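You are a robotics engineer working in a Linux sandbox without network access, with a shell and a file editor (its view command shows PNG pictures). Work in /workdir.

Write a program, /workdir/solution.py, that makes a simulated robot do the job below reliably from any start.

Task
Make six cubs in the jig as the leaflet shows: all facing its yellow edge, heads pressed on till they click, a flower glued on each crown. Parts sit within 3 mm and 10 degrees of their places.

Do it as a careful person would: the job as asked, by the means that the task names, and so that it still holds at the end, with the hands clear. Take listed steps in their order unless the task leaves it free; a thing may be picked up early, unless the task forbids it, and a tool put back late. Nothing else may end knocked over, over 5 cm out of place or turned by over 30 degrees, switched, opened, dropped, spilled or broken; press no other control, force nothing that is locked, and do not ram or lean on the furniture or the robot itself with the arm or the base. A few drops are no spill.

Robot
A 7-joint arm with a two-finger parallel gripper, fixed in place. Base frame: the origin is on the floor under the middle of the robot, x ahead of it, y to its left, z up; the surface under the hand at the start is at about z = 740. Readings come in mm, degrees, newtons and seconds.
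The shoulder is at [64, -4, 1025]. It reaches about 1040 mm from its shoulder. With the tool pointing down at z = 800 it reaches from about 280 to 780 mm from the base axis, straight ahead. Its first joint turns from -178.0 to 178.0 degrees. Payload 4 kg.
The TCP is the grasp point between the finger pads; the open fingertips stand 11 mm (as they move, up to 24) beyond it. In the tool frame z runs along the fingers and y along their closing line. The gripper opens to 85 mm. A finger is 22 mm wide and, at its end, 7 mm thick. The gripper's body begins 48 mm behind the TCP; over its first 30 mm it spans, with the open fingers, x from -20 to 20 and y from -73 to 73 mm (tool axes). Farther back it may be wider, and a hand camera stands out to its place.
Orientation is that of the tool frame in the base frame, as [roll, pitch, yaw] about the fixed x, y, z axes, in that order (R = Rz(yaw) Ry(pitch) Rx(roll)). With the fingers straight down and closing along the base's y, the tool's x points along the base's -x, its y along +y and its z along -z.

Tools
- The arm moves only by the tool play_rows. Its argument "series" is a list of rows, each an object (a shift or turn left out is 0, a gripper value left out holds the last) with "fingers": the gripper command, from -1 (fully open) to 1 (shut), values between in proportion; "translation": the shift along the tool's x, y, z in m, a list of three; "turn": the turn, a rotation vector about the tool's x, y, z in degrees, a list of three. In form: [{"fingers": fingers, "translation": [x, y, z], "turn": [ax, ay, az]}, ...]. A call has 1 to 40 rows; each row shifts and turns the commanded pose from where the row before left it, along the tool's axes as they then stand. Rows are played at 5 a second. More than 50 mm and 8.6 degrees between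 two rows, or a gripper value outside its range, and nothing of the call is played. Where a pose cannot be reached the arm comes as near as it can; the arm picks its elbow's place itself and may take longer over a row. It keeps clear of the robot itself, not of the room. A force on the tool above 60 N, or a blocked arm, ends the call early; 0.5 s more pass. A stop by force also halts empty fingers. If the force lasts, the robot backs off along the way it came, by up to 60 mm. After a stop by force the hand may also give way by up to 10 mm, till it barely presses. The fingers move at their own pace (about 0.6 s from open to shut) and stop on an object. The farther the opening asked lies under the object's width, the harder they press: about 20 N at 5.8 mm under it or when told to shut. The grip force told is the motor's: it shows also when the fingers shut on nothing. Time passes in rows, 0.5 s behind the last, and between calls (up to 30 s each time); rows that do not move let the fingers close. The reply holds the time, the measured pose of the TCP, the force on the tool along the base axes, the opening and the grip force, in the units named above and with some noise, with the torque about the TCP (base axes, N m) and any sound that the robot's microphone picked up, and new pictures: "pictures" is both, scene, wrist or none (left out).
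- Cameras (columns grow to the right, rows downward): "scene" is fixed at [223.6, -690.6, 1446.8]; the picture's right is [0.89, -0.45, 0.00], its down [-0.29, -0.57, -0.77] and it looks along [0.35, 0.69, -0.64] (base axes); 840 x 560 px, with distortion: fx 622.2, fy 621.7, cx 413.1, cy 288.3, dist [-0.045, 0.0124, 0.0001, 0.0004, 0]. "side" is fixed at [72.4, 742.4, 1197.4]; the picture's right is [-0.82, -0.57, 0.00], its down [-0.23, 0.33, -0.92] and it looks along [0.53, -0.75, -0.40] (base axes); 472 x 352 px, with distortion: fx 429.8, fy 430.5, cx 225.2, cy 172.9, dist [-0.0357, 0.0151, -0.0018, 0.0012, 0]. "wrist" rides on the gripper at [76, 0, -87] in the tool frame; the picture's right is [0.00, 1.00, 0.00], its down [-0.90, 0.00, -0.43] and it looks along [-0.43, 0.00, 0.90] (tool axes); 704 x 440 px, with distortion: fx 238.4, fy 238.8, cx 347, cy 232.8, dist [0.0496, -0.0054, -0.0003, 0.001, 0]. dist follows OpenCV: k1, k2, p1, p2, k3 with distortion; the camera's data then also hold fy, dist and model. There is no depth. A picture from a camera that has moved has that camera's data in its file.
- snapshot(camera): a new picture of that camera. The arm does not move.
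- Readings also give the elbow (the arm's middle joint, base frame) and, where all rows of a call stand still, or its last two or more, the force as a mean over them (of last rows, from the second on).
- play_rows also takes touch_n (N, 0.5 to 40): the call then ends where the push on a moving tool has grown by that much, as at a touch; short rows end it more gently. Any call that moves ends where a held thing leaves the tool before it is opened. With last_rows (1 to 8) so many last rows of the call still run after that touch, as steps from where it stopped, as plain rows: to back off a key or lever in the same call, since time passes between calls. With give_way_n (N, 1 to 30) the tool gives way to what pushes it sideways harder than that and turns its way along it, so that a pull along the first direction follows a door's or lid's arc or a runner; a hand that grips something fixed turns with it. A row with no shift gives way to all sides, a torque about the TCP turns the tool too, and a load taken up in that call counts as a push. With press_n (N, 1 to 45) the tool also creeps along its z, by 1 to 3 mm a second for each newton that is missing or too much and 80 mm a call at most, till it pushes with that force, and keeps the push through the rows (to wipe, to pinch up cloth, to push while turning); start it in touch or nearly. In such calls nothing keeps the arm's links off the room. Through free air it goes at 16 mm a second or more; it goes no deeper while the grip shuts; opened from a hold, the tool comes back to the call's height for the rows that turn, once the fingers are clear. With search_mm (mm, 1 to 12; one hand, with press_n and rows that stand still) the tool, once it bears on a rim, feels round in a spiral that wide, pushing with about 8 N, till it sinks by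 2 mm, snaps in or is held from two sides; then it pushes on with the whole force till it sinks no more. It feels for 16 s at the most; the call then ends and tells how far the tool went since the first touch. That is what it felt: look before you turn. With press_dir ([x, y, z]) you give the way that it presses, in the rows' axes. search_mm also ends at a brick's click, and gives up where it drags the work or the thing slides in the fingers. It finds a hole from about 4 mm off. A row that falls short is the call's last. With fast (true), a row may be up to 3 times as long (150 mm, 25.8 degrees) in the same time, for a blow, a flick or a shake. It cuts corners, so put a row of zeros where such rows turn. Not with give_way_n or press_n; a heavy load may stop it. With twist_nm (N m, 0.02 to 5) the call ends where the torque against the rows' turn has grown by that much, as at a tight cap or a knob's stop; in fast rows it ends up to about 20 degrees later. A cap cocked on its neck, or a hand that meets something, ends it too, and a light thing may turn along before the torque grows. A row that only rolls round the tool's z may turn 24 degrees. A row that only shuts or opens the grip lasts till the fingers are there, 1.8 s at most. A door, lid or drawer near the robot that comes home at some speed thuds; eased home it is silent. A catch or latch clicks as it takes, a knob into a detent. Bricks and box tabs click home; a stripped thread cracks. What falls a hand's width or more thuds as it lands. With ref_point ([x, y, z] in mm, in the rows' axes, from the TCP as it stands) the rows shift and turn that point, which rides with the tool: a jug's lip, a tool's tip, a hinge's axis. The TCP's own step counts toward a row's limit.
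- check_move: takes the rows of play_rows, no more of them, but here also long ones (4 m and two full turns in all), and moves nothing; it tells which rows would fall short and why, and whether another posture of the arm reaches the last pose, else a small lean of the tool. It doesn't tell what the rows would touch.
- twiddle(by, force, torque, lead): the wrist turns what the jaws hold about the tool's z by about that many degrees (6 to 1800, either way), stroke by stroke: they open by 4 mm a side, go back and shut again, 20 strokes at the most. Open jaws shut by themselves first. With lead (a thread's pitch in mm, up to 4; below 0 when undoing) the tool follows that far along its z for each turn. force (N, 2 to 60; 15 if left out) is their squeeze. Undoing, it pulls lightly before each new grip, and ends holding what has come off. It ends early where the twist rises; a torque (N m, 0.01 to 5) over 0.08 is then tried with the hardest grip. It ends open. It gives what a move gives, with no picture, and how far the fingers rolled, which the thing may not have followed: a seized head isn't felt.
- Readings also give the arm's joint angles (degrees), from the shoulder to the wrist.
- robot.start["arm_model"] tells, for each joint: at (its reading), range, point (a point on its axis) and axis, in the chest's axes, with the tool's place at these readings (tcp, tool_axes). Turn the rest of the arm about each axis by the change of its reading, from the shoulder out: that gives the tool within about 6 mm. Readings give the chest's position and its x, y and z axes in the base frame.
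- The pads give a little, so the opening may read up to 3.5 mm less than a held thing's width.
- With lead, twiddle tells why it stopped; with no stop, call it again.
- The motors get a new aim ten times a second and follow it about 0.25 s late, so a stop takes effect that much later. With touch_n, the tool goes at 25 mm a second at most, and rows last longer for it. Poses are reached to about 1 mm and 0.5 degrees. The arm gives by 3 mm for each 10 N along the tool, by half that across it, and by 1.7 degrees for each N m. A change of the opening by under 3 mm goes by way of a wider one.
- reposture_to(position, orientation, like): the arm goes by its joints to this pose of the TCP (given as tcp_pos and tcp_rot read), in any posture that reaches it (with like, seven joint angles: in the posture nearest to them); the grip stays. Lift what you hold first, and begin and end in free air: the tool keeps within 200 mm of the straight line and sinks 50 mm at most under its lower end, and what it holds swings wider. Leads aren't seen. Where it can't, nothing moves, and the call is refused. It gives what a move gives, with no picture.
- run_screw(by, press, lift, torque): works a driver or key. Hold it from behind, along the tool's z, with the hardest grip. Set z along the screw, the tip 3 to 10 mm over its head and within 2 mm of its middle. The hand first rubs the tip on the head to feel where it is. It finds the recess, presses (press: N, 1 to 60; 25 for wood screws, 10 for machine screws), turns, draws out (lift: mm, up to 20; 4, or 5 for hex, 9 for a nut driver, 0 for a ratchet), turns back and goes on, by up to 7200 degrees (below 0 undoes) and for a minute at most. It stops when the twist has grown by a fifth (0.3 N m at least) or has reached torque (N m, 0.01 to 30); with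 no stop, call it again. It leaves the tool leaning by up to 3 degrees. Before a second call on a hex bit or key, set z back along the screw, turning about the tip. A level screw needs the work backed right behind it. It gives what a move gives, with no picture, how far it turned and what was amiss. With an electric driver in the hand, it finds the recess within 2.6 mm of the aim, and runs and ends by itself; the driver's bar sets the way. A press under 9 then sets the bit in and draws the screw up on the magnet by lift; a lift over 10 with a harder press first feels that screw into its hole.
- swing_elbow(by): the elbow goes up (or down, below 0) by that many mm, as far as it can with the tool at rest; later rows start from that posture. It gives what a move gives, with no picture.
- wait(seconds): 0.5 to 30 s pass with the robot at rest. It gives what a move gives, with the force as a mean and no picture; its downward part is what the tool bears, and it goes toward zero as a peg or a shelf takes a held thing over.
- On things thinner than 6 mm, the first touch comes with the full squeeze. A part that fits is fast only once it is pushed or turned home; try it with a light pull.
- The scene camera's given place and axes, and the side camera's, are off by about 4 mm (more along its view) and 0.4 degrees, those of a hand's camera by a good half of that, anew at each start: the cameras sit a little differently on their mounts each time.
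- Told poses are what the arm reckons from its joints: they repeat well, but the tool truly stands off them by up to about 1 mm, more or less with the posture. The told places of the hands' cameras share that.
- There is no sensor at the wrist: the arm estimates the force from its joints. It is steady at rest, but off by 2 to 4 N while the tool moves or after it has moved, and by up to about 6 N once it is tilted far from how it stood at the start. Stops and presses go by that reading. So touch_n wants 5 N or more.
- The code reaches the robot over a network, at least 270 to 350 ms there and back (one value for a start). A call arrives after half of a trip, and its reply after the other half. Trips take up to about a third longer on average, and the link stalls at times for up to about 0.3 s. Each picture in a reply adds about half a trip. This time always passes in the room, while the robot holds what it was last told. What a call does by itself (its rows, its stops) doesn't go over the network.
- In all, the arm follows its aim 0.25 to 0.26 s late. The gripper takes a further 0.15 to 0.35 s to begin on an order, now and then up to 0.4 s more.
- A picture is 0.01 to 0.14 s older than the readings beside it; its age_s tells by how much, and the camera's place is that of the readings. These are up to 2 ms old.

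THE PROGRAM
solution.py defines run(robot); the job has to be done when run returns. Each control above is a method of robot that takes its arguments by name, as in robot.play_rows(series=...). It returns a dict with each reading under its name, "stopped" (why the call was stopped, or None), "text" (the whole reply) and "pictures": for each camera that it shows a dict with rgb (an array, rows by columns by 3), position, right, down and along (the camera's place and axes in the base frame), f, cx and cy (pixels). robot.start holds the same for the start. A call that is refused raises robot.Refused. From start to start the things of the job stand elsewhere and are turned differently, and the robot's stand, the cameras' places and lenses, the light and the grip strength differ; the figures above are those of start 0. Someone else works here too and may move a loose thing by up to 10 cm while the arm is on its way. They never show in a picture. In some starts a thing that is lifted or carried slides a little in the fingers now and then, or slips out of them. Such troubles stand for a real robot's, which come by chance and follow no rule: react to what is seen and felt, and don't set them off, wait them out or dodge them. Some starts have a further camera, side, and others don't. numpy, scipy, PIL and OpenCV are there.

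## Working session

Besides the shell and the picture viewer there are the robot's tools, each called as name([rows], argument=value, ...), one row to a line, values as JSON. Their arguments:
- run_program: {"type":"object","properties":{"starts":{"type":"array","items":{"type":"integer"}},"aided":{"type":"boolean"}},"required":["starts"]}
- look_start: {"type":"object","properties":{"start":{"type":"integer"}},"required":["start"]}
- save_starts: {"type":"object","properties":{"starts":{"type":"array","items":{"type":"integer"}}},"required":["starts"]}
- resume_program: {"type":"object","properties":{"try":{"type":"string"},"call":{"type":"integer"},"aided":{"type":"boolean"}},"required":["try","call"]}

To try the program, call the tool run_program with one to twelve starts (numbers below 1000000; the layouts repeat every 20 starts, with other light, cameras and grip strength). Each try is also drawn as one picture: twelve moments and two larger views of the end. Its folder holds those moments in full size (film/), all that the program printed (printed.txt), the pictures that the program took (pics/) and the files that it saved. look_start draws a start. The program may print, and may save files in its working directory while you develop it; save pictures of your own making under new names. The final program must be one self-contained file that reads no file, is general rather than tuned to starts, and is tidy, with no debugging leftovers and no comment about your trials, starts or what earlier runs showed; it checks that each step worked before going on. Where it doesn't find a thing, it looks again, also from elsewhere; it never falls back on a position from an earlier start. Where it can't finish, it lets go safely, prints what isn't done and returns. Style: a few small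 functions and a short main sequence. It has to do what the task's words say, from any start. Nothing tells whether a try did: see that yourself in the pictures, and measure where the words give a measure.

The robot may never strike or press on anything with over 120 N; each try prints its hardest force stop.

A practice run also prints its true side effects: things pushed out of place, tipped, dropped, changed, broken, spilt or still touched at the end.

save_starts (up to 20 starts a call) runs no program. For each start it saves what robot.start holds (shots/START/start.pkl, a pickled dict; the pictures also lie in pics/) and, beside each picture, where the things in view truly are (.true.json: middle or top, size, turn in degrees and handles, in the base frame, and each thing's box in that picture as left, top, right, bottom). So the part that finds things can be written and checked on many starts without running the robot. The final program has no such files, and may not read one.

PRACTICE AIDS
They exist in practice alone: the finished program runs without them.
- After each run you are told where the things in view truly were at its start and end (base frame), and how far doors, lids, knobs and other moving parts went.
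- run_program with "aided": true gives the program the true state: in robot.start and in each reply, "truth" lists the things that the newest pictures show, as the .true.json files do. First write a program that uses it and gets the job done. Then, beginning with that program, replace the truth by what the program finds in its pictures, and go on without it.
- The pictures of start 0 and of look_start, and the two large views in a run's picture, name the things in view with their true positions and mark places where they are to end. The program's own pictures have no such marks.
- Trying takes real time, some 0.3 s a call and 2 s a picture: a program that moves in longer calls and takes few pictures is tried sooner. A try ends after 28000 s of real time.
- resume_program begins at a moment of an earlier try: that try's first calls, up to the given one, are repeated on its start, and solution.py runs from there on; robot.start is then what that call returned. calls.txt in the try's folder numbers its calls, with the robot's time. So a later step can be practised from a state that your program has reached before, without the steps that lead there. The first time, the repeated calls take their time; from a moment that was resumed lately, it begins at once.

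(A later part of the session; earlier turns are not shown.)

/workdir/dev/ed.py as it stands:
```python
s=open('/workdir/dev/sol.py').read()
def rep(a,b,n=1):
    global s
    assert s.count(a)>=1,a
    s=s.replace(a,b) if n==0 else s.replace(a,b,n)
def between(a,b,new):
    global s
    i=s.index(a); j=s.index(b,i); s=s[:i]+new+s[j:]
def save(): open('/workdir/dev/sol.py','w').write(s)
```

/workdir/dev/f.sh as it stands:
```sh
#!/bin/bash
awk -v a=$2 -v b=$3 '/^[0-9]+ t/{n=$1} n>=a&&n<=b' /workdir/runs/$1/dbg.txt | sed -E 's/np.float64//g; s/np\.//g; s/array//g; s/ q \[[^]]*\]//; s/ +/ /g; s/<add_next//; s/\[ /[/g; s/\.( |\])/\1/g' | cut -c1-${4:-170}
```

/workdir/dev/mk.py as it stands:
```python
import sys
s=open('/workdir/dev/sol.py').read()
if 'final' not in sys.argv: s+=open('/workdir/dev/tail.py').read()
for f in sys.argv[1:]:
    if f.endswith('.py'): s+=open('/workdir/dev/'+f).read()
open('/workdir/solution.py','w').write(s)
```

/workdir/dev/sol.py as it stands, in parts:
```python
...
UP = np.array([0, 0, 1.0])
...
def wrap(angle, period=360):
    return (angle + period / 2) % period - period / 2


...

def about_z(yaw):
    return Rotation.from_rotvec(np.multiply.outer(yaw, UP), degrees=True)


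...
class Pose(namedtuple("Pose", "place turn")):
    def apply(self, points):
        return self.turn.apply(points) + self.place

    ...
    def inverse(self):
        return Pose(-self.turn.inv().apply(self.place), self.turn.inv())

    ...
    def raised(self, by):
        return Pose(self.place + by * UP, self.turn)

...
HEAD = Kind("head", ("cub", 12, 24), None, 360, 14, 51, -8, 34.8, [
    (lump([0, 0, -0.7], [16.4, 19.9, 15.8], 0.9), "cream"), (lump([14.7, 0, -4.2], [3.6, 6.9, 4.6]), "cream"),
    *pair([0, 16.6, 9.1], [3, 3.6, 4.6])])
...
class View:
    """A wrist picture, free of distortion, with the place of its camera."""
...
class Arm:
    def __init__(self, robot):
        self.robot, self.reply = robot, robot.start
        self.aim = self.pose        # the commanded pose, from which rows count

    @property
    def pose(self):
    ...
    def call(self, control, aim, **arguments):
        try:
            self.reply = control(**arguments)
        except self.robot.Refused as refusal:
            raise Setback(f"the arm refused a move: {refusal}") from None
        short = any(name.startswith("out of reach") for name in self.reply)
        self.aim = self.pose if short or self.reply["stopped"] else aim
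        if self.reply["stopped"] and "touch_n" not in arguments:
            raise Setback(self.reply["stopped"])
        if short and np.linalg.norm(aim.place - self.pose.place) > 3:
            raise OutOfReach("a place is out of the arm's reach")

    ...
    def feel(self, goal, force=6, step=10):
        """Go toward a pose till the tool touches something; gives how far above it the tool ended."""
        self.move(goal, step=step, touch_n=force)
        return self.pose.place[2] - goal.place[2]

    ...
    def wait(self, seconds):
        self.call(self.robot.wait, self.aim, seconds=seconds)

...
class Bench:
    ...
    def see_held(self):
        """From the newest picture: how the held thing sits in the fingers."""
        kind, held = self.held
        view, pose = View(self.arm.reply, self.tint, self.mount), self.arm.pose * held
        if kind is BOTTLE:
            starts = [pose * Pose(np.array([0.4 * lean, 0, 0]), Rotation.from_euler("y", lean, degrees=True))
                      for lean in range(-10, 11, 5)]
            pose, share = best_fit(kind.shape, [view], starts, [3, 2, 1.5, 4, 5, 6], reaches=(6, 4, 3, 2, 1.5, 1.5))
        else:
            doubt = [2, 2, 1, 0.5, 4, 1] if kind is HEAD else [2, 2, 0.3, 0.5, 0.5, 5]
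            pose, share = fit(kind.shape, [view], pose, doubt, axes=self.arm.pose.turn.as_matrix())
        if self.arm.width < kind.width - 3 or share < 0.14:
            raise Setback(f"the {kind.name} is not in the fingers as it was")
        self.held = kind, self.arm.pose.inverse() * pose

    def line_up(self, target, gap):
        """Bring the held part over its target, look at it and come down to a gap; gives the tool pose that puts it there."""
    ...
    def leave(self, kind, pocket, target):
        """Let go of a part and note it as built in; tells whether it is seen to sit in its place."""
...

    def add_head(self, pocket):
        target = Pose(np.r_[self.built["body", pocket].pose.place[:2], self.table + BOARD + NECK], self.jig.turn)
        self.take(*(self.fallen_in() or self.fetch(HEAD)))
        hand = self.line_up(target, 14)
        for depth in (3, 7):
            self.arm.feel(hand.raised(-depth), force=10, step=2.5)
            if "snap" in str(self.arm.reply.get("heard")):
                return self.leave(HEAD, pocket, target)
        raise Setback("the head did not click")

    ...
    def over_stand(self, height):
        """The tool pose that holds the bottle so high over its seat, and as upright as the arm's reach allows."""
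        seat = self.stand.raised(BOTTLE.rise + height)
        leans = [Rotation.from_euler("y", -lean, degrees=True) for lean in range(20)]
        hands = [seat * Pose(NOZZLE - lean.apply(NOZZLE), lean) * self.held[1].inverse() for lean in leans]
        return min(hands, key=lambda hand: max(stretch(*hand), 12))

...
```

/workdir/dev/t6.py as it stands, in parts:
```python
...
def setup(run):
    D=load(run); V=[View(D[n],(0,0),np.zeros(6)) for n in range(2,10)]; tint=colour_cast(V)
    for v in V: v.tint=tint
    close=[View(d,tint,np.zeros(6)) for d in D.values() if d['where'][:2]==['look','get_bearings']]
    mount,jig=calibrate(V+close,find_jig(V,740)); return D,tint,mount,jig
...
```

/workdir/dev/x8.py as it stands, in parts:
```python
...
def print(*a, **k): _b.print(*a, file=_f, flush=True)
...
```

View /workdir/dev/a.png

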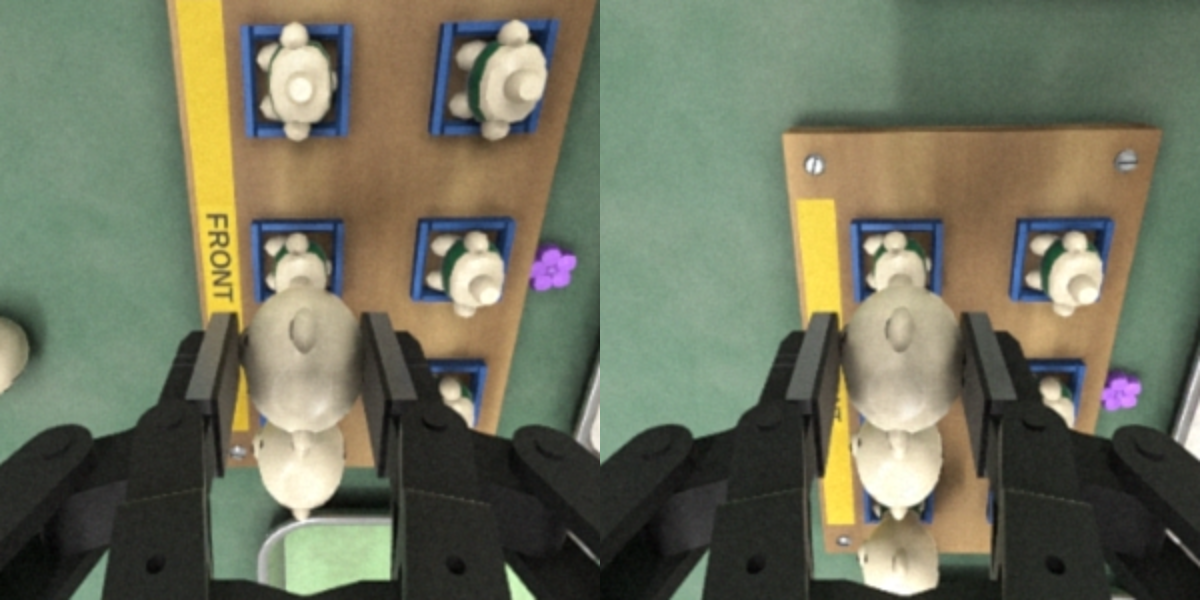

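```bash
cd /workdir/runs; cat 0[1-4]*/dbg.txt 2>/dev/null | grep -o "'heard': [^}]*" | sed -E 's/[0-9.]+/N/g' | sort | uniq -c | sort -rn | head -20; grep -c "did not click" */dbg.txt | grep -v ":0"; echo; grep -h "feel<add_head" 04[123]*/dbg.txt | cut -c1-200 | head -14; cat 04[123]*/dbg.txt | grep -c "feel<add_head"; cat 03[5-9]*/dbg.txt 04[123]*/dbg.txt | grep "feel<add_head" | grep -v heard | cut -c1-200
```

```text
    461 'heard': 'snap'
     35 'heard': 'thud'
      5 'heard': 'thud, thud'
      2 'heard': 'thud, thud, thud'
014_start0/dbg.txt:4
021_start17/dbg.txt:1
025_start2/dbg.txt:2
025_start8/dbg.txt:2
034_start1021/dbg.txt:1
041_start61/dbg.txt:4
041_start63/dbg.txt:4

160 t473 feel<add_head<add_next n7 [592.9 -20.5 805.2] [180.  -3. -90.] F [-2.  0.  5.] w 34.8 22.6 q [-7, 46, -11, 85, 15, 50, -101]  {'heard': 'snap'}
171 t500 feel<add_head<add_next n7 [592.2  43.4 805.4] [180.  -3. -90.] F [-1. -1.  4.] w 34.8 23.1 q [1, 45, -8, 85, 11, 50, -105]  {'heard': 'snap'}
182 t526 feel<add_head<add_next n7 [594.  103.3 806.1] [-180.   -1.   90.] F [-1. -0.  5.] w 34.8 22.8 q [-14, 56, -48, 82, 43, 60, 48]  {'heard': 'snap'}
203 t581 feel<add_head<add_next n7 [654.2 -20.8 804.9] [180.  -4. -90.] F [-1. -0.  4.] w 34.8 22.5 q [1, 52, 3, 70, 1, 57, -90]  {'heard': 'snap'}
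224 t633 feel<add_head<add_next n7 [654.7  41.7 806.2] [180.  -3. -91.] F [-0.  1.  6.] w 34.8 22.8 q [10, 52, 10, 70, -6, 58, -91]  {'heard': 'snap'}
235 t663 feel<add_head<add_next n7 [654.7 103.1 806.5] [180.  -4. -90.] F [-1. -1.  4.] w 34.8 23.0 q [19, 53, 15, 67, -10, 60, -94]  {'heard': 'snap'}
196 t562 feel<add_head<add_next n7 [ 541.9 -175.7  805.5] [-180.   -2.   90.] F [-3. -1.  5.] w 34.7 31.6 q [-41, 49, -35, 88, 31, 53, 86]  {'heard': 'snap'}
264 t755 feel<add_head<add_next n7 [ 542.4 -111.5  805.7] [180.  -1.  90.] F [-1. -1.  7.] w 34.7 31.8 q [-41, 52, -48, 93, 44, 55, 67]  {'heard': 'snap'}
275 t788 feel<add_head<add_next n7 [542.5 -47.9 805.8] [180.  -2.  90.] F [-1. -1.  5.] w 34.7 31.8 q [-37, 53, -53, 95, 47, 56, 57]  {'heard': 'snap'}
296 t841 feel<add_head<add_next n7 [ 604.5 -175.1  804.7] [180.  -5. -90.] F [-4.  1.  6.] w 34.4 31.2 q [-22, 49, -13, 78, 18, 53, -87]  
297 t843 feel<add_head<add_next n2 [ 604.6 -175.3  804.1] [180.  -5. -90.] F [-5.  0. 12.] w 34.4 31.1 q [-22, 49, -13, 78, 18, 53, -87]  
356 t999 feel<add_head<add_next n7 [ 604.7 -176.3  805. ] [180.  -5.  91.] F [-2. -1.  5.] w 34.7 30.8 q [-44, 61, -51, 73, 43, 66, 81]  
357 t1000 feel<add_head<add_next n2 [ 604.7 -176.3  804.5] [180.  -4.  91.] F [-4. -0.  9.] w 34.7 31.6 q [-43, 61, -51, 73, 43, 66, 81]  
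376 t1042 feel<add_head<add_next n7 [ 604.1 -177.8  805.8] [-180.   -4.   90.] F [-1.  0.  5.] w 34.7 32.0 q [-40, 58, -44, 73, 37, 63, 84]  {'heard': 'snap'}
175
289 t792 feel<add_head<add_next n7 [542.8 105.4 805.5] [180.  -5. -91.] F [-2. -0.  7.] w 34.8 26.9 q [5, 43, -16, 93, 21, 48, -123]  
340 t990 feel<add_head<add_next n7 [604.7  55.4 805.1] [-180.   -5.  -91.] F [-1. -0.  7.] w 34.9 29.3 q [-1, 48, -17, 82, 21, 53, -114]  
296 t841 feel<add_head<add_next n7 [ 604.5 -175.1  804.7] [180.  -5. -90.] F [-4.  1.  6.] w 34.4 31.2 q [-22, 49, -13, 78, 18, 53, -87]  
297 t843 feel<add_head<add_next n2 [ 604.6 -175.3  804.1] [180.  -5. -90.] F [-5.  0. 12.] w 34.4 31.1 q [-22, 49, -13, 78, 18, 53, -87]  
356 t999 feel<add_head<add_next n7 [ 604.7 -176.3  805. ] [180.  -5.  91.] F [-2. -1.  5.] w 34.7 30.8 q [-44, 61, -51, 73, 43, 66, 81]  
357 t1000 feel<add_head<add_next n2 [ 604.7 -176.3  804.5] [180.  -4.  91.] F [-4. -0.  9.] w 34.7 31.6 q [-43, 61, -51, 73, 43, 66, 81]  
223 t641 feel<add_head<add_next n7 [604.8  37.8 805.1] [-180.   -5.   90.] F [-3.  1.  5.] w 34.9 28.1 q [-17, 51, -34, 82, 26, 53, 68]  
224 t643 feel<add_head<add_next n2 [604.8  38.3 804.5] [180.  -5.  90.] F [-3.  2. 12.] w 34.6 27.4 q [-17, 51, -34, 82, 26, 53, 68]  
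254 t715 feel<add_head<add_next n7 [604.  101.4 805.3] [180.  -4.  90.] F [1. 1. 5.] w 34.9 28.0 q [-15, 55, -45, 81, 39, 58, 52]  
255 t716 feel<add_head<add_next n2 [604.5 101.5 804.9] [180.  -4.  90.] F [-0.  1. 10.] w 34.9 27.7 q [-14, 55, -45, 81, 39, 58, 52]  
259 t780 feel<add_head<add_next n7 [543.2 -47.4 806.1] [-180.   -5.  -90.] F [-2.  1.  8.] w 34.7 43.1 q [-6, 40, -6, 97, 13, 42, -97]  
250 t708 feel<add_head<add_next n7 [605.3  54.9 806.3] [180.  -5. -91.] F [-1. -1.  6.] w 34.7 25.9 q [6, 47, -2, 81, 8, 52, -104]  
```

```bash
cd /workdir/dev; ./f.sh 041_start61 288 304 230; echo; ./f.sh 041_start63 217 226 230; cd ../runs; cat 03[3-9]*/dbg.txt 04[123]*/dbg.txt | grep "feel<add_head" | grep " n7 " | sed -E 's/.*\] \[([^]]*)\] F \[([^]]*)\].*q \[[^]]*\] *(.*)/\1 \2 \3/' | awk '{k=$2" "($0~/snap/?"snap":"none"); c[k]++} END{for(k in c) print k, c[k]}' | sort -n
```

```text
288 t823 look<examine<find n8 [363.8 -135.1 911.1] [-180 -10 -20] F [-1 -0 1] w 85.1 0.1 
 fit fit_upright head [420.9 -156.8 755.9] yaw -157.6 lean 0.0 share 0.72 | true [420.0, -156.0, 754.0] yaw -158 tilt 0 err [-0.1 -1.2 1.9] 0
 fit fit_upright head [470.5 -55.6 755.8] yaw -35.5 lean 0.0 share 0.66 | true [472.0, -54.0, 754.0] yaw -35 tilt 0 err [-0.6 -2.2 1.8] -1
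 fit fit_upright head [513 -203 769.9] yaw -125.8 lean 0.0 share 0.15 
 fit fit_upright head [420.9 -156.8 755.9] yaw -157.5 lean 0.0 share 0.73 | true [420.0, -156.0, 754.0] yaw -158 tilt 0 err [-0.1 -1.2 1.9] 1
 choose_grip [(([420.9, -156.8, 771.4]), (-67.5), 0), True_]
289 t827 look<take<add_head n13 [420.4 -156.6 826.4] [180 0 -67] F [1 0 -0] w 51.1 0.1 
 fit take head [421.2 -156.7 753.9] yaw -158.0 lean 0.0 share 0.69 | true [420.0, -156.0, 754.0] yaw -158 tilt 0 err [0.2 -1.2 -0.1] 0
290 t829 close_in<take<add_head n1 [420.6 -155.8 800.9] [180 0 -68] F [-1 -0 -1] w 51.1 0.1 
291 t831 feel<take<add_head n4 [421.5 -157.4 769.2] [180 0 -68] F [0 -1 1] w 51.1 0.1 
292 t833 grip<take<add_head n1 [421.3 -157.3 769.1] [180 0 -68] F [-1 -1 1] w 34.7 31.2 
 held head [-1.3 -0.2 14.1] tilt 3 rel yaw -90
293 t835 carry<line_up<add_head n3 [421.6 -158 794.7] [180 0 -68] F [-0 -0 -0] w 34.7 31.5 
 held head [-1.6 -1.2 14.7] tilt 3 rel yaw -90
294 t838 carry<line_up<add_head n11 [606.2 -177.2 834.2] [180 0 -90] F [-1 0 0] w 34.4 31.1 
 held head [-2.1 0.1 13.2] tilt 7 rel yaw -90
 fit see_held head [607.2 -175.9 820.2] yaw -179.5 lean 5.5 share 0.47 | true [606.0, -175.0, 821.0] yaw -180 tilt 7 err [0.1 -0.9 -0.8] 1
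295 t839 close_in<line_up<add_head n1 [605.9 -176.6 818.5] [180 -5 -90] F [-2 0 -0] w 34.4 31.2 
 held head [-1.7 -0.1 13.4] tilt 9 rel yaw -90
296 t841 feel<add_head n7 [604.5 -175.1 804.7] [180 -5 -90] F [-4 1 6] w 34.4 31.2 
 held body [-3 -1.6 35.6] tilt 0 rel yaw -90
 held head [-2.2 -0.5 13.6] tilt 8 rel yaw -90
297 t843 feel<add_head n2 [604.6 -175.3 804.1] [180 -5 -90] F [-5 0 12] w 34.4 31.1 
 held body [-3.2 -1.5 34.9] tilt 0 rel yaw -90
 held head [-1.4 -0.4 13 ] tilt 7 rel yaw -90
 SETBACK the head did not click
297: the head did not click
298 t844 wait<recover n0 [604.6 -175.3 804.1] [180 -5 -90] F [-5 0 12] w 34.4 30.9 
 held body [-3.2 -1.5 34.9] tilt 0 rel yaw -90
 held head [-1.4 -0.4 13 ] tilt 7 rel yaw -90
 choose_release [(([419.6, -156.9, 770.4]), (-20.4), 5)]
299 t846 carry<set_down<recover n3 [604.9 -175.7 822.7] [180 -5 -90] F [0 -0 0] w 34.4 30.4 
 held head [-1.7 -0.1 12.6] tilt 7 rel yaw -90
300 t849 carry<set_down<recover n11 [419 -156.8 824.6] [-180 -5 -21] F [-0 0 0] w 34.4 30.9 
 held head [-1 0.3 13.6] tilt 7 rel yaw -89
301 t853 feel<set_down<recover n16 [420.4 -157.1 768.6] [-180 -5 -20] F [-1 -0 2] w 34.4 31.0 STOP 
 held head [-0.6 -0.3 13.6] tilt 7 rel yaw -90
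302 t854 grip<let_go<set_down n1 [420.3 -157.1 768.6] [-180 -5 -20] F [-0 -0 1] w 45.2 0.1 
303 t856 look<let_go<set_down n4 [416 -155.8 808.8] [-180 -5 -20] F [0 -1 -0] w 45.2 0.0 
304 t858 grip<recover n1 [416 -155.8 808.6] [-180 -5 -20] F [0 -1 -0] w 51.1 0.2 

217 t627 close_in<take<add_head n1 [375.1 -170.7 801.9] [-180 0 -15] F [0 2 2] w 51.2 0.1 
218 t629 feel<take<add_head n4 [374 -171.3 770 ] [180 0 -15] F [0 2 4] w 51.2 0.0 
219 t631 grip<take<add_head n1 [374 -171.2 770 ] [180 0 -15] F [-1 2 4] w 34.9 27.6 
220 t633 carry<line_up<add_head n3 [374.4 -170.8 794.6] [-180 0 -15] F [-2 2 1] w 34.9 27.9 
221 t638 carry<line_up<add_head n19 [607.7 38.8 835.4] [180 0 90] F [1 2 -0] w 34.9 26.9 
 fit see_held head [609.4 38.5 820.7] yaw 179.4 lean 5.5 share 0.35 
222 t639 close_in<line_up<add_head n1 [606.2 37.7 820 ] [-180 -5 90] F [0 0 -0] w 34.9 26.8 
223 t641 feel<add_head n7 [604.8 37.8 805.1] [-180 -5 90] F [-3 1 5] w 34.9 28.1 
 held body [-0.1 1.3 36.2] tilt 1 rel yaw 90
224 t643 feel<add_head n2 [604.8 38.3 804.5] [180 -5 90] F [-3 2 12] w 34.6 27.4 
 held body [-0.6 1.2 35.6] tilt 1 rel yaw 90
 SETBACK the head did not click
224: the head did not click
225 t644 wait<recover n0 [604.8 38.3 804.4] [-180 -5 90] F [-4 2 11] w 34.9 27.2 
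 held body [-0.6 1.3 35.5] tilt 0 rel yaw 90
 choose_release [(([426.4, 153.2, 770.8]), (19.6), 5)]
226 t646 carry<set_down<recover n3 [604.5 38.4 824.2] [180 -5 90] F [2 4 -2] w 34.6 27.0 
-5. none 11
-5. snap 11
-4. none 2
-4. snap 71
-3. none 1
-3. snap 70
-2. snap 93
-1. snap 43
-0. snap 10
0. snap 2
```

```bash
cd /workdir/dev; cat > ht.py <<'E'
import re,glob,collections,numpy as np
rows=[]
for f in sorted(glob.glob('/workdir/runs/0[34]*/dbg.txt')):
    L=open(f).read().split('\n')
    for i,l in enumerate(L):
        if 'feel<add_head' in l and ' n7 ' in l:
            blk=L[max(0,i-12):i+4]; d={}; cur=None
            for x in blk:
                m=re.match(r'\d+ t\d+ (\S+) n(\d+) \[([^\]]*)\] \[([^\]]*)\].* w (\S+) (\S+)',x)
                if m:
                    cur=m[1].split('<')[0]+('3' if m[1].startswith('carry') and m[2]=='3' else '')
                    if x is l: pitch=float(m[4].split()[1]); w=m[5]; g=m[6]; z=float(m[3].split()[2])
                    if cur=='feel' and x is not l: cur='x'
                    if cur=='grip' and 'let_go' in x: cur='x'
                m=re.search(r'held head \[([^\]]*)\] tilt (\d+)',x)
                if m: d[cur]=int(m[2])
            if 'carry' in d and 'close_in' in d: rows.append((pitch,d.get('grip'),d.get('carry3'),d['carry'],d['close_in'],d.get('feel'),'snap' in l,w,g,z,f.split('/')[-2]))
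print(len(rows))
for p in range(-6,1):
    r=[x for x in rows if x[0]==p]
    if r: print(p,len(r),collections.Counter((x[3],x[4],'' if x[6] else 'NO') for x in r).most_common())
for x in rows:
    if not x[6]: print(x)
print(np.percentile([x[9] for x in rows if x[6]],[0,10,50,90,100]))
E
python ht.py
```

```text
215
-5 18 [((3, 6, 'NO'), 4), ((2, 6, ''), 3), ((1, 5, ''), 2), ((2, 5, ''), 2), ((7, 10, 'NO'), 1), ((5, 7, 'NO'), 1), ((4, 6, 'NO'), 1), ((1, 6, ''), 1), ((7, 9, 'NO'), 1), ((6, 8, 'NO'), 1), ((4, 7, 'NO'), 1)]
-4 54 [((2, 4, ''), 18), ((3, 5, ''), 13), ((2, 5, ''), 11), ((1, 4, ''), 6), ((3, 4, ''), 3), ((5, 6, 'NO'), 1), ((0, 4, ''), 1), ((2, 5, 'NO'), 1)]
-3 52 [((2, 4, ''), 13), ((3, 4, ''), 11), ((1, 3, ''), 10), ((2, 3, ''), 7), ((0, 3, ''), 4), ((4, 5, ''), 2), ((3, 5, ''), 2), ((2, 5, ''), 1), ((3, 6, 'NO'), 1), ((1, 4, ''), 1)]
-2 61 [((2, 3, ''), 23), ((3, 4, ''), 12), ((1, 2, ''), 10), ((3, 3, ''), 4), ((0, 2, ''), 4), ((1, 3, ''), 3), ((2, 2, ''), 3), ((3, 2, ''), 1), ((2, 4, ''), 1)]
-1 25 [((2, 2, ''), 13), ((3, 3, ''), 4), ((1, 2, ''), 3), ((2, 3, ''), 2), ((0, 1, ''), 1), ((1, 1, ''), 1), ((2, 1, ''), 1)]
0 5 [((1, 1, ''), 2), ((3, 3, ''), 1), ((0, 1, ''), 1), ((2, 2, ''), 1)]
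(-5.0, 4, 4, 3, 6, 6, False, '34.8', '41.7', 803.1, '034_start1009')
(-4.0, 2, 2, 5, 6, 6, False, '34.7', '34.2', 805.6, '034_start1021')
(-5.0, 3, 3, 7, 10, 9, False, '34.4', '33.3', 803.6, '034_start1021')
(-5.0, 3, 3, 3, 6, 6, False, '34.6', '31.0', 806.4, '034_start1080')
(-3.0, 3, 3, 3, 6, 6, False, '34.7', '43.0', 806.0, '034_start1106')
(-5.0, 3, 3, 3, 6, 6, False, '34.7', '42.7', 805.9, '034_start1106')
(-5.0, 2, 2, 5, 7, 7, False, '34.8', '26.9', 805.5, '035_start46')
(-5.0, 1, 1, 4, 6, 6, False, '34.9', '29.3', 805.1, '035_start48')
(-5.0, 3, 3, 7, 9, 8, False, '34.4', '31.2', 804.7, '041_start61')
(-5.0, 1, 1, 6, 8, 8, False, '34.7', '30.8', 805.0, '041_start61')
(-4.0, 2, 2, 2, 5, 7, False, '34.9', '28.0', 805.3, '041_start63')
(-5.0, 3, 3, 3, 6, 6, False, '34.7', '43.1', 806.1, '041_start74')
(-5.0, 4, 4, 4, 7, 7, False, '34.7', '25.9', 806.3, '042_start77')
[802.7 804.6 805.7 806.9 808.2]
```

```bash
cat > /workdir/solution.py <<'E'
def show(tag, r):
    print(tag, r["tcp_pos"], r["tcp_rot"], r["wrist_force"], r.get("heard"), r["stopped"], [(t["name"][-4:], t["centre"], t["tilt"]) for t in r.get("truth", []) if abs(t["centre"][0]-543) < 20 and abs(t["centre"][1]+46) < 20])
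def run(robot):
    show("start", robot.start)
    show("wait", robot.wait(seconds=0.5))
    show("lift", robot.play_rows(series=[{"translation": [0.0006, 0, -0.0083]}] * 3, pictures="wrist"))
E
cd /workdir/dev; sed -n 1,40p t6.py
```

```text
from bt import *
from ds import crop
def setup(run):
    D=load(run); V=[View(D[n],(0,0),np.zeros(6)) for n in range(2,10)]; tint=colour_cast(V)
    for v in V: v.tint=tint
    close=[View(d,tint,np.zeros(6)) for d in D.values() if d['where'][:2]==['look','get_bearings']]
    mount,jig=calibrate(V+close,find_jig(V,740)); return D,tint,mount,jig
if __name__=='__main__':
    D,tint,mount,jig=setup('021_start8'); c=np.array([632,-44,764.]); ims=[]
    ns=[n for n in D if n>125 and D[n]['where'][:2]==['look','survey']][:18]
    for n in ns:
        v=View(D[n],tint,mount)
        if v.sample(v.clear,c[None,None])[0,0]<1 or apart(v.origin,c)>260: continue
        ims.append(crop(v,c,240,70)); v.rgb=np.dstack([v.colour('cub')*255]*3); ims.append(crop(v,c,240,70))
    grid(ims,'a.png',6)
    print([ (t['centre'],t['tilt'],t['yaw']) for t in D[ns[2]]['truth'] if apart(t['centre'],c)<5])
```

resume_program(try="044_start201", call=157, aided=true)

```text
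start 201: the program ran to its end; ended at 468 s after 2 calls; force stops 0; side effects: cub head is still touched; picture: runs/048_start201/film.png
truly, at the start (base frame, mm): large cub body middle [807.0, 148.0, 755.0], turned 54.0 degrees; large flower middle [714.0, -148.0, 748.0], turned -82.0 degrees; large cub body middle [719.0, 60.0, 755.0], turned 48.0 degrees; large cub body middle [664.0, 294.0, 755.0], turned 42.0 degrees; large flower middle [734.0, 118.0, 744.0], turned -62.0 degrees; large cub body middle [484.0, 56.0, 755.0], turned -142.0 degrees; large flower middle [786.0, 50.0, 744.0], turned 10.0 degrees; large cub body middle [547.0, 200.0, 759.0], turned 178.0 degrees; large flower middle [646.0, -120.0, 744.0], turned 14.0 degrees; large cub body middle [438.0, 122.0, 755.0], turned 51.0 degrees; large flower middle [791.0, -115.0, 744.0], turned -170.0 degrees; large cub head middle [388.0, -427.0, 754.0], turned 51.0 degrees; large cub head middle [781.0, -482.0, 754.0], turned 47.0 degrees; large cub head middle [517.0, -564.0, 754.0], turned -94.0 degrees; large cub head middle [548.0, -432.0, 758.0], turned 106.0 degrees; large cub head middle [649.0, -412.0, 758.0], turned -160.0 degrees
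truly, at the end (base frame, mm): large cub body middle [543.0, -110.0, 769.0], turned -91.0 degrees; large flower middle [714.0, -148.0, 748.0], turned -82.0 degrees; large cub body middle [606.0, -46.0, 769.0], turned -91.0 degrees; large cub body middle [606.0, -111.0, 769.0], turned -91.0 degrees; large flower middle [734.0, 118.0, 744.0], turned -62.0 degrees; large cub body middle [543.0, -175.0, 769.0], turned -90.0 degrees; large flower middle [786.0, 50.0, 744.0], turned 10.0 degrees; large cub body middle [605.0, -174.0, 769.0], turned -91.0 degrees; large flower middle [646.0, -120.0, 744.0], turned 14.0 degrees; large cub body middle [544.0, -46.0, 788.0], turned -90.0 degrees; large flower middle [791.0, -115.0, 744.0], turned -170.0 degrees; large cub head middle [542.0, -110.0, 791.0], turned -91.0 degrees; large cub head middle [543.0, -175.0, 791.0], turned -90.0 degrees; large cub head middle [517.0, -564.0, 754.0], turned -94.0 degrees; large cub head middle [548.0, -432.0, 758.0], turned 106.0 degrees; large cub head middle [649.0, -412.0, 758.0], turned -160.0 degrees
start [543.1, -47.2, 804.4] [-179.9, -4.1, 90.1] [-2.0, -0.9, 13.8] None None [('body', [544.0, -45.0, 769.0], 0)]
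wait [542.6, -47.2, 804.2] [-179.6, -4.2, 90.1] [-2.2, 0.1, 12.9] snap None [('body', [544.0, -45.0, 769.0], 1)]
lift [542.1, -47.8, 822.8] [-179.9, -4.3, 90.1] [0.8, 0.4, 0.7] None None [('body', [544.0, -46.0, 788.0], 5)]
```

```bash
cd /workdir/dev; cat > hh.py <<'E'
from t6 import *
import glob,re
from multiprocessing import Pool
def one(run):
    try: D,tint,mount,jig=setup(run)
    except Exception as e: return []
    out=[]
    for n,d in D.items():
        if d['where'][:3]!=['carry','line_up','add_head']: continue
        T=Pose(np.array(d['tcp_pos']),Rotation.from_euler('xyz',d['tcp_rot'],degrees=True))
        t=[t for t in d.get('truth',[]) if 'head' in t['name'] and np.linalg.norm(T.inverse().apply(t['centre'])-[0,0,14])<10]
        if not t: continue
        t=t[0]; v=View(d,tint,mount)
        start=Pose(T.apply([0,0,15.5]),about_z(jig.yaw)); row=[t['tilt']]
        for doubt in ([2,2,1,0.5,4,1],[2,2,1,0.5,0.3,1],[2,2,1,4,0.3,1],[2,2,0.3,0.3,0.3,1]):
            p,s=fit(HEAD.shape,[v],start,doubt,axes=T.turn.as_matrix())
            e=T.turn.inv().apply(p.apply([1.1,0,0])-t['centre']); r=T.turn.inv().apply((p.turn*start.turn.inv()).as_rotvec(degrees=True))
            side=np.sign(wrap(T.yaw-jig.yaw)); e[1]*=side; r[0]*=side
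            row+=[*e,*r,s]
        out.append(row)
    return out
if __name__=='__main__':
    runs=[f.split('/')[-2] for f in sorted(glob.glob('/workdir/runs/0[34]*/pics.pkl'))][-60:]
    with Pool(8) as P: R=np.array([r for o in P.map(one,runs) for r in o])
    np.save('hh.npy',R); np.set_printoptions(precision=2,suppress=True,linewidth=200); print(len(R))
    for k in range(4):
        B=R[:,1+7*k:8+7*k]; print(k,'mean',B.mean(0),'sd',B.std(0),'max',abs(B).max(0))
    B=R[:,15:22]
    for t in range(9):
        m=R[:,0]==t
        if m.any(): print(t,m.sum(),B[m].mean(0),B[m].std(0)[3], R[m,8:11].mean(0))
E
nproc; time python hh.py
```

```text
2
215
0 mean [ 0.33 -0.06 -0.11  0.05 -3.17 -0.12  0.4 ] sd [0.73 0.69 0.63 0.04 1.62 0.4  0.07] max [2.08 1.7  1.8  0.14 7.11 1.   0.56]
1 mean [ 0.48 -0.06 -0.45  0.05 -0.02 -0.12  0.37] sd [0.72 0.7  0.55 0.04 0.01 0.41 0.08] max [2.15 1.7  1.99 0.14 0.05 1.08 0.54]
2 mean [ 0.47 -0.09 -0.41  1.85 -0.02 -0.05  0.39] sd [0.71 0.69 0.54 1.12 0.01 0.2  0.08] max [2.13 1.75 2.02 5.41 0.05 0.49 0.57]
3 mean [-0.38 -0.    0.48  0.02 -0.02 -0.08  0.29] sd [1.13 0.7  0.96 0.01 0.01 0.33 0.09] max [3.98 1.9  3.48 0.05 0.04 0.94 0.48]
0 11 [ 0.79  0.01 -0.61  0.5  -0.02  0.    0.39] 1.5678010580084718 [ 0.78  0.02 -0.61]
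1 39 [ 0.5  -0.01 -0.39  1.31 -0.02 -0.03  0.39] 0.9325556294247254 [ 0.51  0.   -0.42]
2 100 [ 0.55 -0.16 -0.44  1.76 -0.02 -0.05  0.38] 0.8705136797010884 [ 0.55 -0.14 -0.47]
3 56 [ 0.31  0.01 -0.4   2.34 -0.02 -0.04  0.4 ] 0.8766030919091055 [ 0.32  0.04 -0.46]
4 4 [ 0.68 -0.3  -0.29  3.32 -0.03 -0.36  0.4 ] 0.46866217213351374 [ 0.67 -0.28 -0.33]
5 2 [ 0.25 -0.24 -0.36  3.86 -0.03 -0.32  0.39] 0.8029494681962595 [ 0.25 -0.18 -0.55]
6 1 [-0.91  0.41  0.58  5.41 -0.02  0.36  0.43] 0.0 [-1.01  0.51  0.47]
7 2 [-0.25 -0.78  0.77  3.69 -0.03 -0.22  0.35] 1.5432602234048682 [-0.56 -0.73  0.93]
real	2m15.891s
user	4m0.788s
sys	0m20.533s
```

```bash
cd /workdir/dev; python - <<'E'
from ed import *
rep("""        self.aim = self.pose        # the commanded pose, from which rows count
""","""        self.aim = self.pose        # the commanded pose, from which rows count
        self.clicks = 0             # heard so far
""")
rep("""        short = any(name.startswith("out of reach") for name in self.reply)
""","""        self.clicks += "snap" in str(self.reply.get("heard"))
        short = any(name.startswith("out of reach") for name in self.reply)
""")
rep("doubt = [2, 2, 1, 0.5, 4, 1] if kind is HEAD","doubt = [2, 2, 1, 5, 0.5, 1] if kind is HEAD")
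rep("""    def add_head(self, pocket):
        target =""","""    def add_head(self, pocket):
        \"\"\"Press a head on till it clicks: lightly, then harder, then nodding it either way. The click may come late.\"\"\"
        target =""")
rep("""        hand = self.line_up(target, 14)
        for depth in (3, 7):
            self.arm.feel(hand.raised(-depth), force=10, step=2.5)
            if "snap" in str(self.arm.reply.get("heard")):
                return self.leave(HEAD, pocket, target)
""","""        grip, clicks = target.inverse() * self.line_up(target, 14), self.arm.clicks
        for depth, nod in ((3, 0), (7, 0), (7, 4), (7, -4), (-1, 0)):
            self.arm.feel(target * Pose(-depth * UP, about_y(nod)) * grip, force=10, step=2.5)
            self.arm.wait(1)
            if self.arm.clicks > clicks:
                return self.leave(HEAD, pocket, target)
""")
rep("""def about_z(yaw):""","""def about_y(lean):
    return Rotation.from_euler("y", lean, degrees=True)


def about_z(yaw):""")
rep("""            starts = [pose * Pose(np.array([0.4 * lean, 0, 0]), Rotation.from_euler("y", lean, degrees=True))
                      for lean in range(-10, 11, 5)]
""","""            starts = [pose * Pose(np.array([0.4 * lean, 0, 0]), about_y(lean)) for lean in range(-10, 11, 5)]
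""")
rep("""leans = [Rotation.from_euler("y", -lean, degrees=True) for lean in range(20)]""","""leans = [about_y(-lean) for lean in range(20)]""")
save()
E
python lint.py; diff sol_v10.py sol.py; python mk.py
```

```text
unused {'run'}
135 1118
48a49,52
> def about_y(lean):
>     return Rotation.from_euler("y", lean, degrees=True)
> 
> 
452a457
>         self.clicks = 0             # heard so far
466a472
>         self.clicks += "snap" in str(self.reply.get("heard"))
879,880c885
<             starts = [pose * Pose(np.array([0.4 * lean, 0, 0]), Rotation.from_euler("y", lean, degrees=True))
<                       for lean in range(-10, 11, 5)]
---
>             starts = [pose * Pose(np.array([0.4 * lean, 0, 0]), about_y(lean)) for lean in range(-10, 11, 5)]
883c888
<             doubt = [2, 2, 1, 0.5, 4, 1] if kind is HEAD else [2, 2, 0.3, 0.5, 0.5, 5]
---
>             doubt = [2, 2, 1, 5, 0.5, 1] if kind is HEAD else [2, 2, 0.3, 0.5, 0.5, 5]
960a966
>         """Press a head on till it clicks: lightly, then harder, then nodding it either way. The click may come late."""
963,966c969,973
<         hand = self.line_up(target, 14)
<         for depth in (3, 7):
<             self.arm.feel(hand.raised(-depth), force=10, step=2.5)
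<             if "snap" in str(self.arm.reply.get("heard")):
---
>         grip, clicks = target.inverse() * self.line_up(target, 14), self.arm.clicks
>         for depth, nod in ((3, 0), (7, 0), (7, 4), (7, -4), (-1, 0)):
>             self.arm.feel(target * Pose(-depth * UP, about_y(nod)) * grip, force=10, step=2.5)
>             self.arm.wait(1)
>             if self.arm.clicks > clicks:
996c1003
<         leans = [Rotation.from_euler("y", -lean, degrees=True) for lean in range(20)]
---
>         leans = [about_y(-lean) for lean in range(20)]
```

run_program(starts=[201,61,63,46], aided=true)

```text
start 201: the program ran to its end; ended at 1450 s after 501 calls; force stops 0; side effects: none; picture: runs/049_start201/film.png
truly, at the start (base frame, mm): large cub body middle [807.0, 148.0, 755.0], turned 54.0 degrees; large flower middle [714.0, -148.0, 748.0], turned -82.0 degrees; large cub body middle [719.0, 60.0, 755.0], turned 48.0 degrees; large cub body middle [664.0, 294.0, 755.0], turned 42.0 degrees; large flower middle [734.0, 118.0, 744.0], turned -62.0 degrees; large cub body middle [484.0, 56.0, 755.0], turned -142.0 degrees; large flower middle [786.0, 50.0, 744.0], turned 10.0 degrees; large cub body middle [547.0, 200.0, 759.0], turned 178.0 degrees; large flower middle [646.0, -120.0, 744.0], turned 14.0 degrees; large cub body middle [438.0, 122.0, 755.0], turned 51.0 degrees; large flower middle [791.0, -115.0, 744.0], turned -170.0 degrees; large cub head middle [388.0, -427.0, 754.0], turned 51.0 degrees; large cub head middle [781.0, -482.0, 754.0], turned 47.0 degrees; large cub head middle [517.0, -564.0, 754.0], turned -94.0 degrees; large cub head middle [548.0, -432.0, 758.0], turned 106.0 degrees; large cub head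 middle [649.0, -412.0, 758.0], turned -160.0 degrees
truly, at the end (base frame, mm): large cub body middle [544.0, -175.0, 769.0], turned -90.0 degrees; large flower middle [544.0, -46.0, 809.0], turned -91.0 degrees; large cub body middle [606.0, -47.0, 769.0], turned -90.0 degrees; large flower middle [607.0, -46.0, 809.0], turned -91.0 degrees; large cub body middle [542.0, -111.0, 769.0], turned -90.0 degrees; large flower middle [545.0, -174.0, 809.0], turned -90.0 degrees; large cub body middle [543.0, -47.0, 769.0], turned -90.0 degrees; large flower middle [606.0, -111.0, 809.0], turned -90.0 degrees; large cub body middle [605.0, -175.0, 769.0], turned -90.0 degrees; large flower middle [544.0, -110.0, 809.0], turned -18.0 degrees; large cub body middle [606.0, -111.0, 769.0], turned -91.0 degrees; large flower middle [606.0, -174.0, 809.0], turned 125.0 degrees; large cub head middle [605.0, -175.0, 791.0], turned -90.0 degrees; large cub head middle [543.0, -175.0, 791.0], turned -91.0 degrees; large cub head middle [605.0, -47.0, 791.0], turned -90.0 degrees; large cub head middle [543.0, -47.0, 791.0], turned -91.0 degrees
27: the body is no longer where it was
447: something is in the way round the flower
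calls 501 time 1450.1 real 1804

start 61: the program ran to its end; ended at 1823 s after 596 calls; force stops 0; side effects: none; picture: runs/049_start61/film.png
truly, at the start (base frame, mm): large cub body middle [807.0, 148.0, 755.0], turned 54.0 degrees; large flower middle [714.0, -148.0, 748.0], turned -82.0 degrees; large cub body middle [719.0, 60.0, 755.0], turned 48.0 degrees; large cub body middle [664.0, 294.0, 755.0], turned 42.0 degrees; large flower middle [734.0, 118.0, 744.0], turned -62.0 degrees; large cub body middle [484.0, 56.0, 755.0], turned -142.0 degrees; large flower middle [786.0, 50.0, 744.0], turned 10.0 degrees; large cub body middle [547.0, 200.0, 759.0], turned 178.0 degrees; large flower middle [646.0, -120.0, 744.0], turned 14.0 degrees; large cub body middle [438.0, 122.0, 755.0], turned 51.0 degrees; large flower middle [791.0, -115.0, 744.0], turned -170.0 degrees; large cub head middle [388.0, -427.0, 754.0], turned 51.0 degrees; large cub head middle [781.0, -482.0, 754.0], turned 47.0 degrees; large cub head middle [517.0, -564.0, 754.0], turned -94.0 degrees; large cub head middle [548.0, -432.0, 758.0], turned 106.0 degrees; large cub head middle [649.0, -412.0, 758.0], turned -160.0 degrees
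truly, at the end (base frame, mm): large cub body middle [605.0, -173.0, 769.0], turned -90.0 degrees; large flower middle [544.0, -110.0, 809.0], turned -91.0 degrees; large cub body middle [604.0, -110.0, 769.0], turned -90.0 degrees; large flower middle [606.0, -46.0, 809.0], turned -162.0 degrees; large cub body middle [543.0, -110.0, 769.0], turned -91.0 degrees; large flower middle [544.0, -47.0, 809.0], turned -91.0 degrees; large cub body middle [544.0, -47.0, 769.0], turned -90.0 degrees; large flower middle [606.0, -173.0, 809.0], turned 55.0 degrees; large cub body middle [543.0, -175.0, 769.0], turned -90.0 degrees; large flower middle [543.0, -175.0, 809.0], turned -18.0 degrees; large cub body middle [606.0, -46.0, 769.0], turned -90.0 degrees; large flower middle [606.0, -110.0, 809.0], turned -89.0 degrees; large cub head middle [543.0, -110.0, 791.0], turned -90.0 degrees; large cub head middle [542.0, -175.0, 791.0], turned -90.0 degrees; large cub head middle [605.0, -46.0, 791.0], turned -89.0 degrees; large cub head middle [605.0, -173.0, 791.0], turned -90.0 degrees
44: stopped in row 1: the held thing left the tool; the commanded pose is 
68: stopped in row 11: the held thing left the tool; the commanded pose is
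112: a place is out of the arm's reach
149: the fingers missed the body
429: the spot is not clear
543: something is in the way round the flower
calls 596 time 1822.6 real 2143

start 63: the program ran to its end; ended at 1363 s after 484 calls; force stops 0; side effects: none; picture: runs/049_start63/film.png
truly, at the start (base frame, mm): large cub body middle [549.0, 292.0, 759.0], turned -32.0 degrees; large flower middle [738.0, 225.0, 744.0], turned -31.0 degrees; large cub body middle [763.0, 294.0, 755.0], turned -112.0 degrees; large flower middle [651.0, 67.0, 744.0], turned -132.0 degrees; large cub body middle [386.0, 416.0, 755.0], turned 164.0 degrees; large flower middle [448.0, -46.0, 744.0], turned -158.0 degrees; large cub body middle [652.0, 302.0, 759.0], turned 3.0 degrees; large flower middle [550.0, 164.0, 744.0], turned -160.0 degrees; large cub body middle [591.0, 445.0, 755.0], turned -118.0 degrees; large flower middle [363.0, 96.0, 744.0], turned -27.0 degrees; large cub body middle [662.0, 367.0, 759.0], turned -86.0 degrees; large flower middle [417.0, -4.0, 744.0], turned 102.0 degrees; large cub head middle [620.0, -226.0, 758.0], turned 68.0 degrees; large cub head middle [405.0, -254.0, 754.0], turned 83.0 degrees; large cub head middle [608.0, -377.0, 754.0], turned 9.0 degrees; large cub head middle [669.0, -292.0, 758.0], turned 164.0 degrees
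truly, at the end (base frame, mm): large cub body middle [543.0, 103.0, 769.0], turned -90.0 degrees; large flower middle [544.0, 104.0, 809.0], turned -18.0 degrees; large cub body middle [605.0, 41.0, 769.0], turned -90.0 degrees; large flower middle [543.0, -24.0, 809.0], turned -162.0 degrees; large cub body middle [543.0, 40.0, 769.0], turned -89.0 degrees; large flower middle [545.0, 41.0, 809.0], turned -162.0 degrees; large cub body middle [605.0, -24.0, 769.0], turned -90.0 degrees; large flower middle [606.0, 41.0, 809.0], turned 124.0 degrees; large cub body middle [543.0, -23.0, 769.0], turned -90.0 degrees; large flower middle [606.0, -24.0, 809.0], turned -19.0 degrees; large cub body middle [605.0, 105.0, 769.0], turned -90.0 degrees; large flower middle [607.0, 105.0, 809.0], turned 124.0 degrees; large cub head middle [542.0, -23.0, 791.0], turned -90.0 degrees; large cub head middle [542.0, 103.0, 791.0], turned -90.0 degrees; large cub head middle [543.0, 40.0, 791.0], turned -91.0 degrees; large cub head middle [605.0, 41.0, 791.0], turned -90.0 degrees
110: the body does not go into its pocket
181: the spot is not clear
calls 484 time 1362.8 real 1705

start 46: the program ran to its end; ended at 1556 s after 529 calls; force stops 0; side effects: none; picture: runs/049_start46/film.png
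truly, at the start (base frame, mm): large cub body middle [454.0, 52.0, 755.0], turned 165.0 degrees; large flower middle [445.0, 180.0, 744.0], turned 136.0 degrees; large cub body middle [383.0, 387.0, 755.0], turned 148.0 degrees; large flower middle [398.0, 93.0, 744.0], turned -148.0 degrees; large cub body middle [761.0, 322.0, 755.0], turned -168.0 degrees; large flower middle [781.0, 27.0, 744.0], turned 15.0 degrees; large cub body middle [363.0, 197.0, 755.0], turned -129.0 degrees; large flower middle [692.0, -22.0, 748.0], turned 160.0 degrees; large cub body middle [656.0, 255.0, 759.0], turned 50.0 degrees; large flower middle [649.0, 166.0, 744.0], turned -99.0 degrees; large cub body middle [743.0, 374.0, 755.0], turned -67.0 degrees; large flower middle [741.0, 228.0, 744.0], turned -173.0 degrees; large cub head middle [483.0, -356.0, 754.0], turned -81.0 degrees; large cub head middle [665.0, -159.0, 758.0], turned -69.0 degrees; large cub head middle [579.0, -144.0, 758.0], turned -137.0 degrees; large cub head middle [653.0, -225.0, 758.0], turned 83.0 degrees
truly, at the end (base frame, mm): large cub body middle [543.0, 103.0, 769.0], turned -89.0 degrees; large flower middle [545.0, 41.0, 809.0], turned 126.0 degrees; large cub body middle [605.0, 40.0, 769.0], turned -90.0 degrees; large flower middle [606.0, 104.0, 809.0], turned -162.0 degrees; large cub body middle [543.0, -24.0, 769.0], turned -90.0 degrees; large flower middle [606.0, -24.0, 809.0], turned 55.0 degrees; large cub body middle [605.0, 104.0, 769.0], turned -90.0 degrees; large flower middle [544.0, 104.0, 809.0], turned 126.0 degrees; large cub body middle [544.0, 39.0, 769.0], turned -90.0 degrees; large flower middle [544.0, -23.0, 809.0], turned -90.0 degrees; large cub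 body middle [606.0, -24.0, 769.0], turned -89.0 degrees; large flower middle [606.0, 40.0, 809.0], turned -161.0 degrees; large cub head middle [605.0, 40.0, 791.0], turned -90.0 degrees; large cub head middle [542.0, 103.0, 791.0], turned -91.0 degrees; large cub head middle [605.0, -24.0, 791.0], turned -90.0 degrees; large cub head middle [543.0, 39.0, 791.0], turned -90.0 degrees
56: stopped in row 18: the held thing left the tool; the commanded pose is
93: the spot is not clear
201: the head is no longer where it was
237: the spot is not clear
calls 529 time 1555.6 real 1925
```

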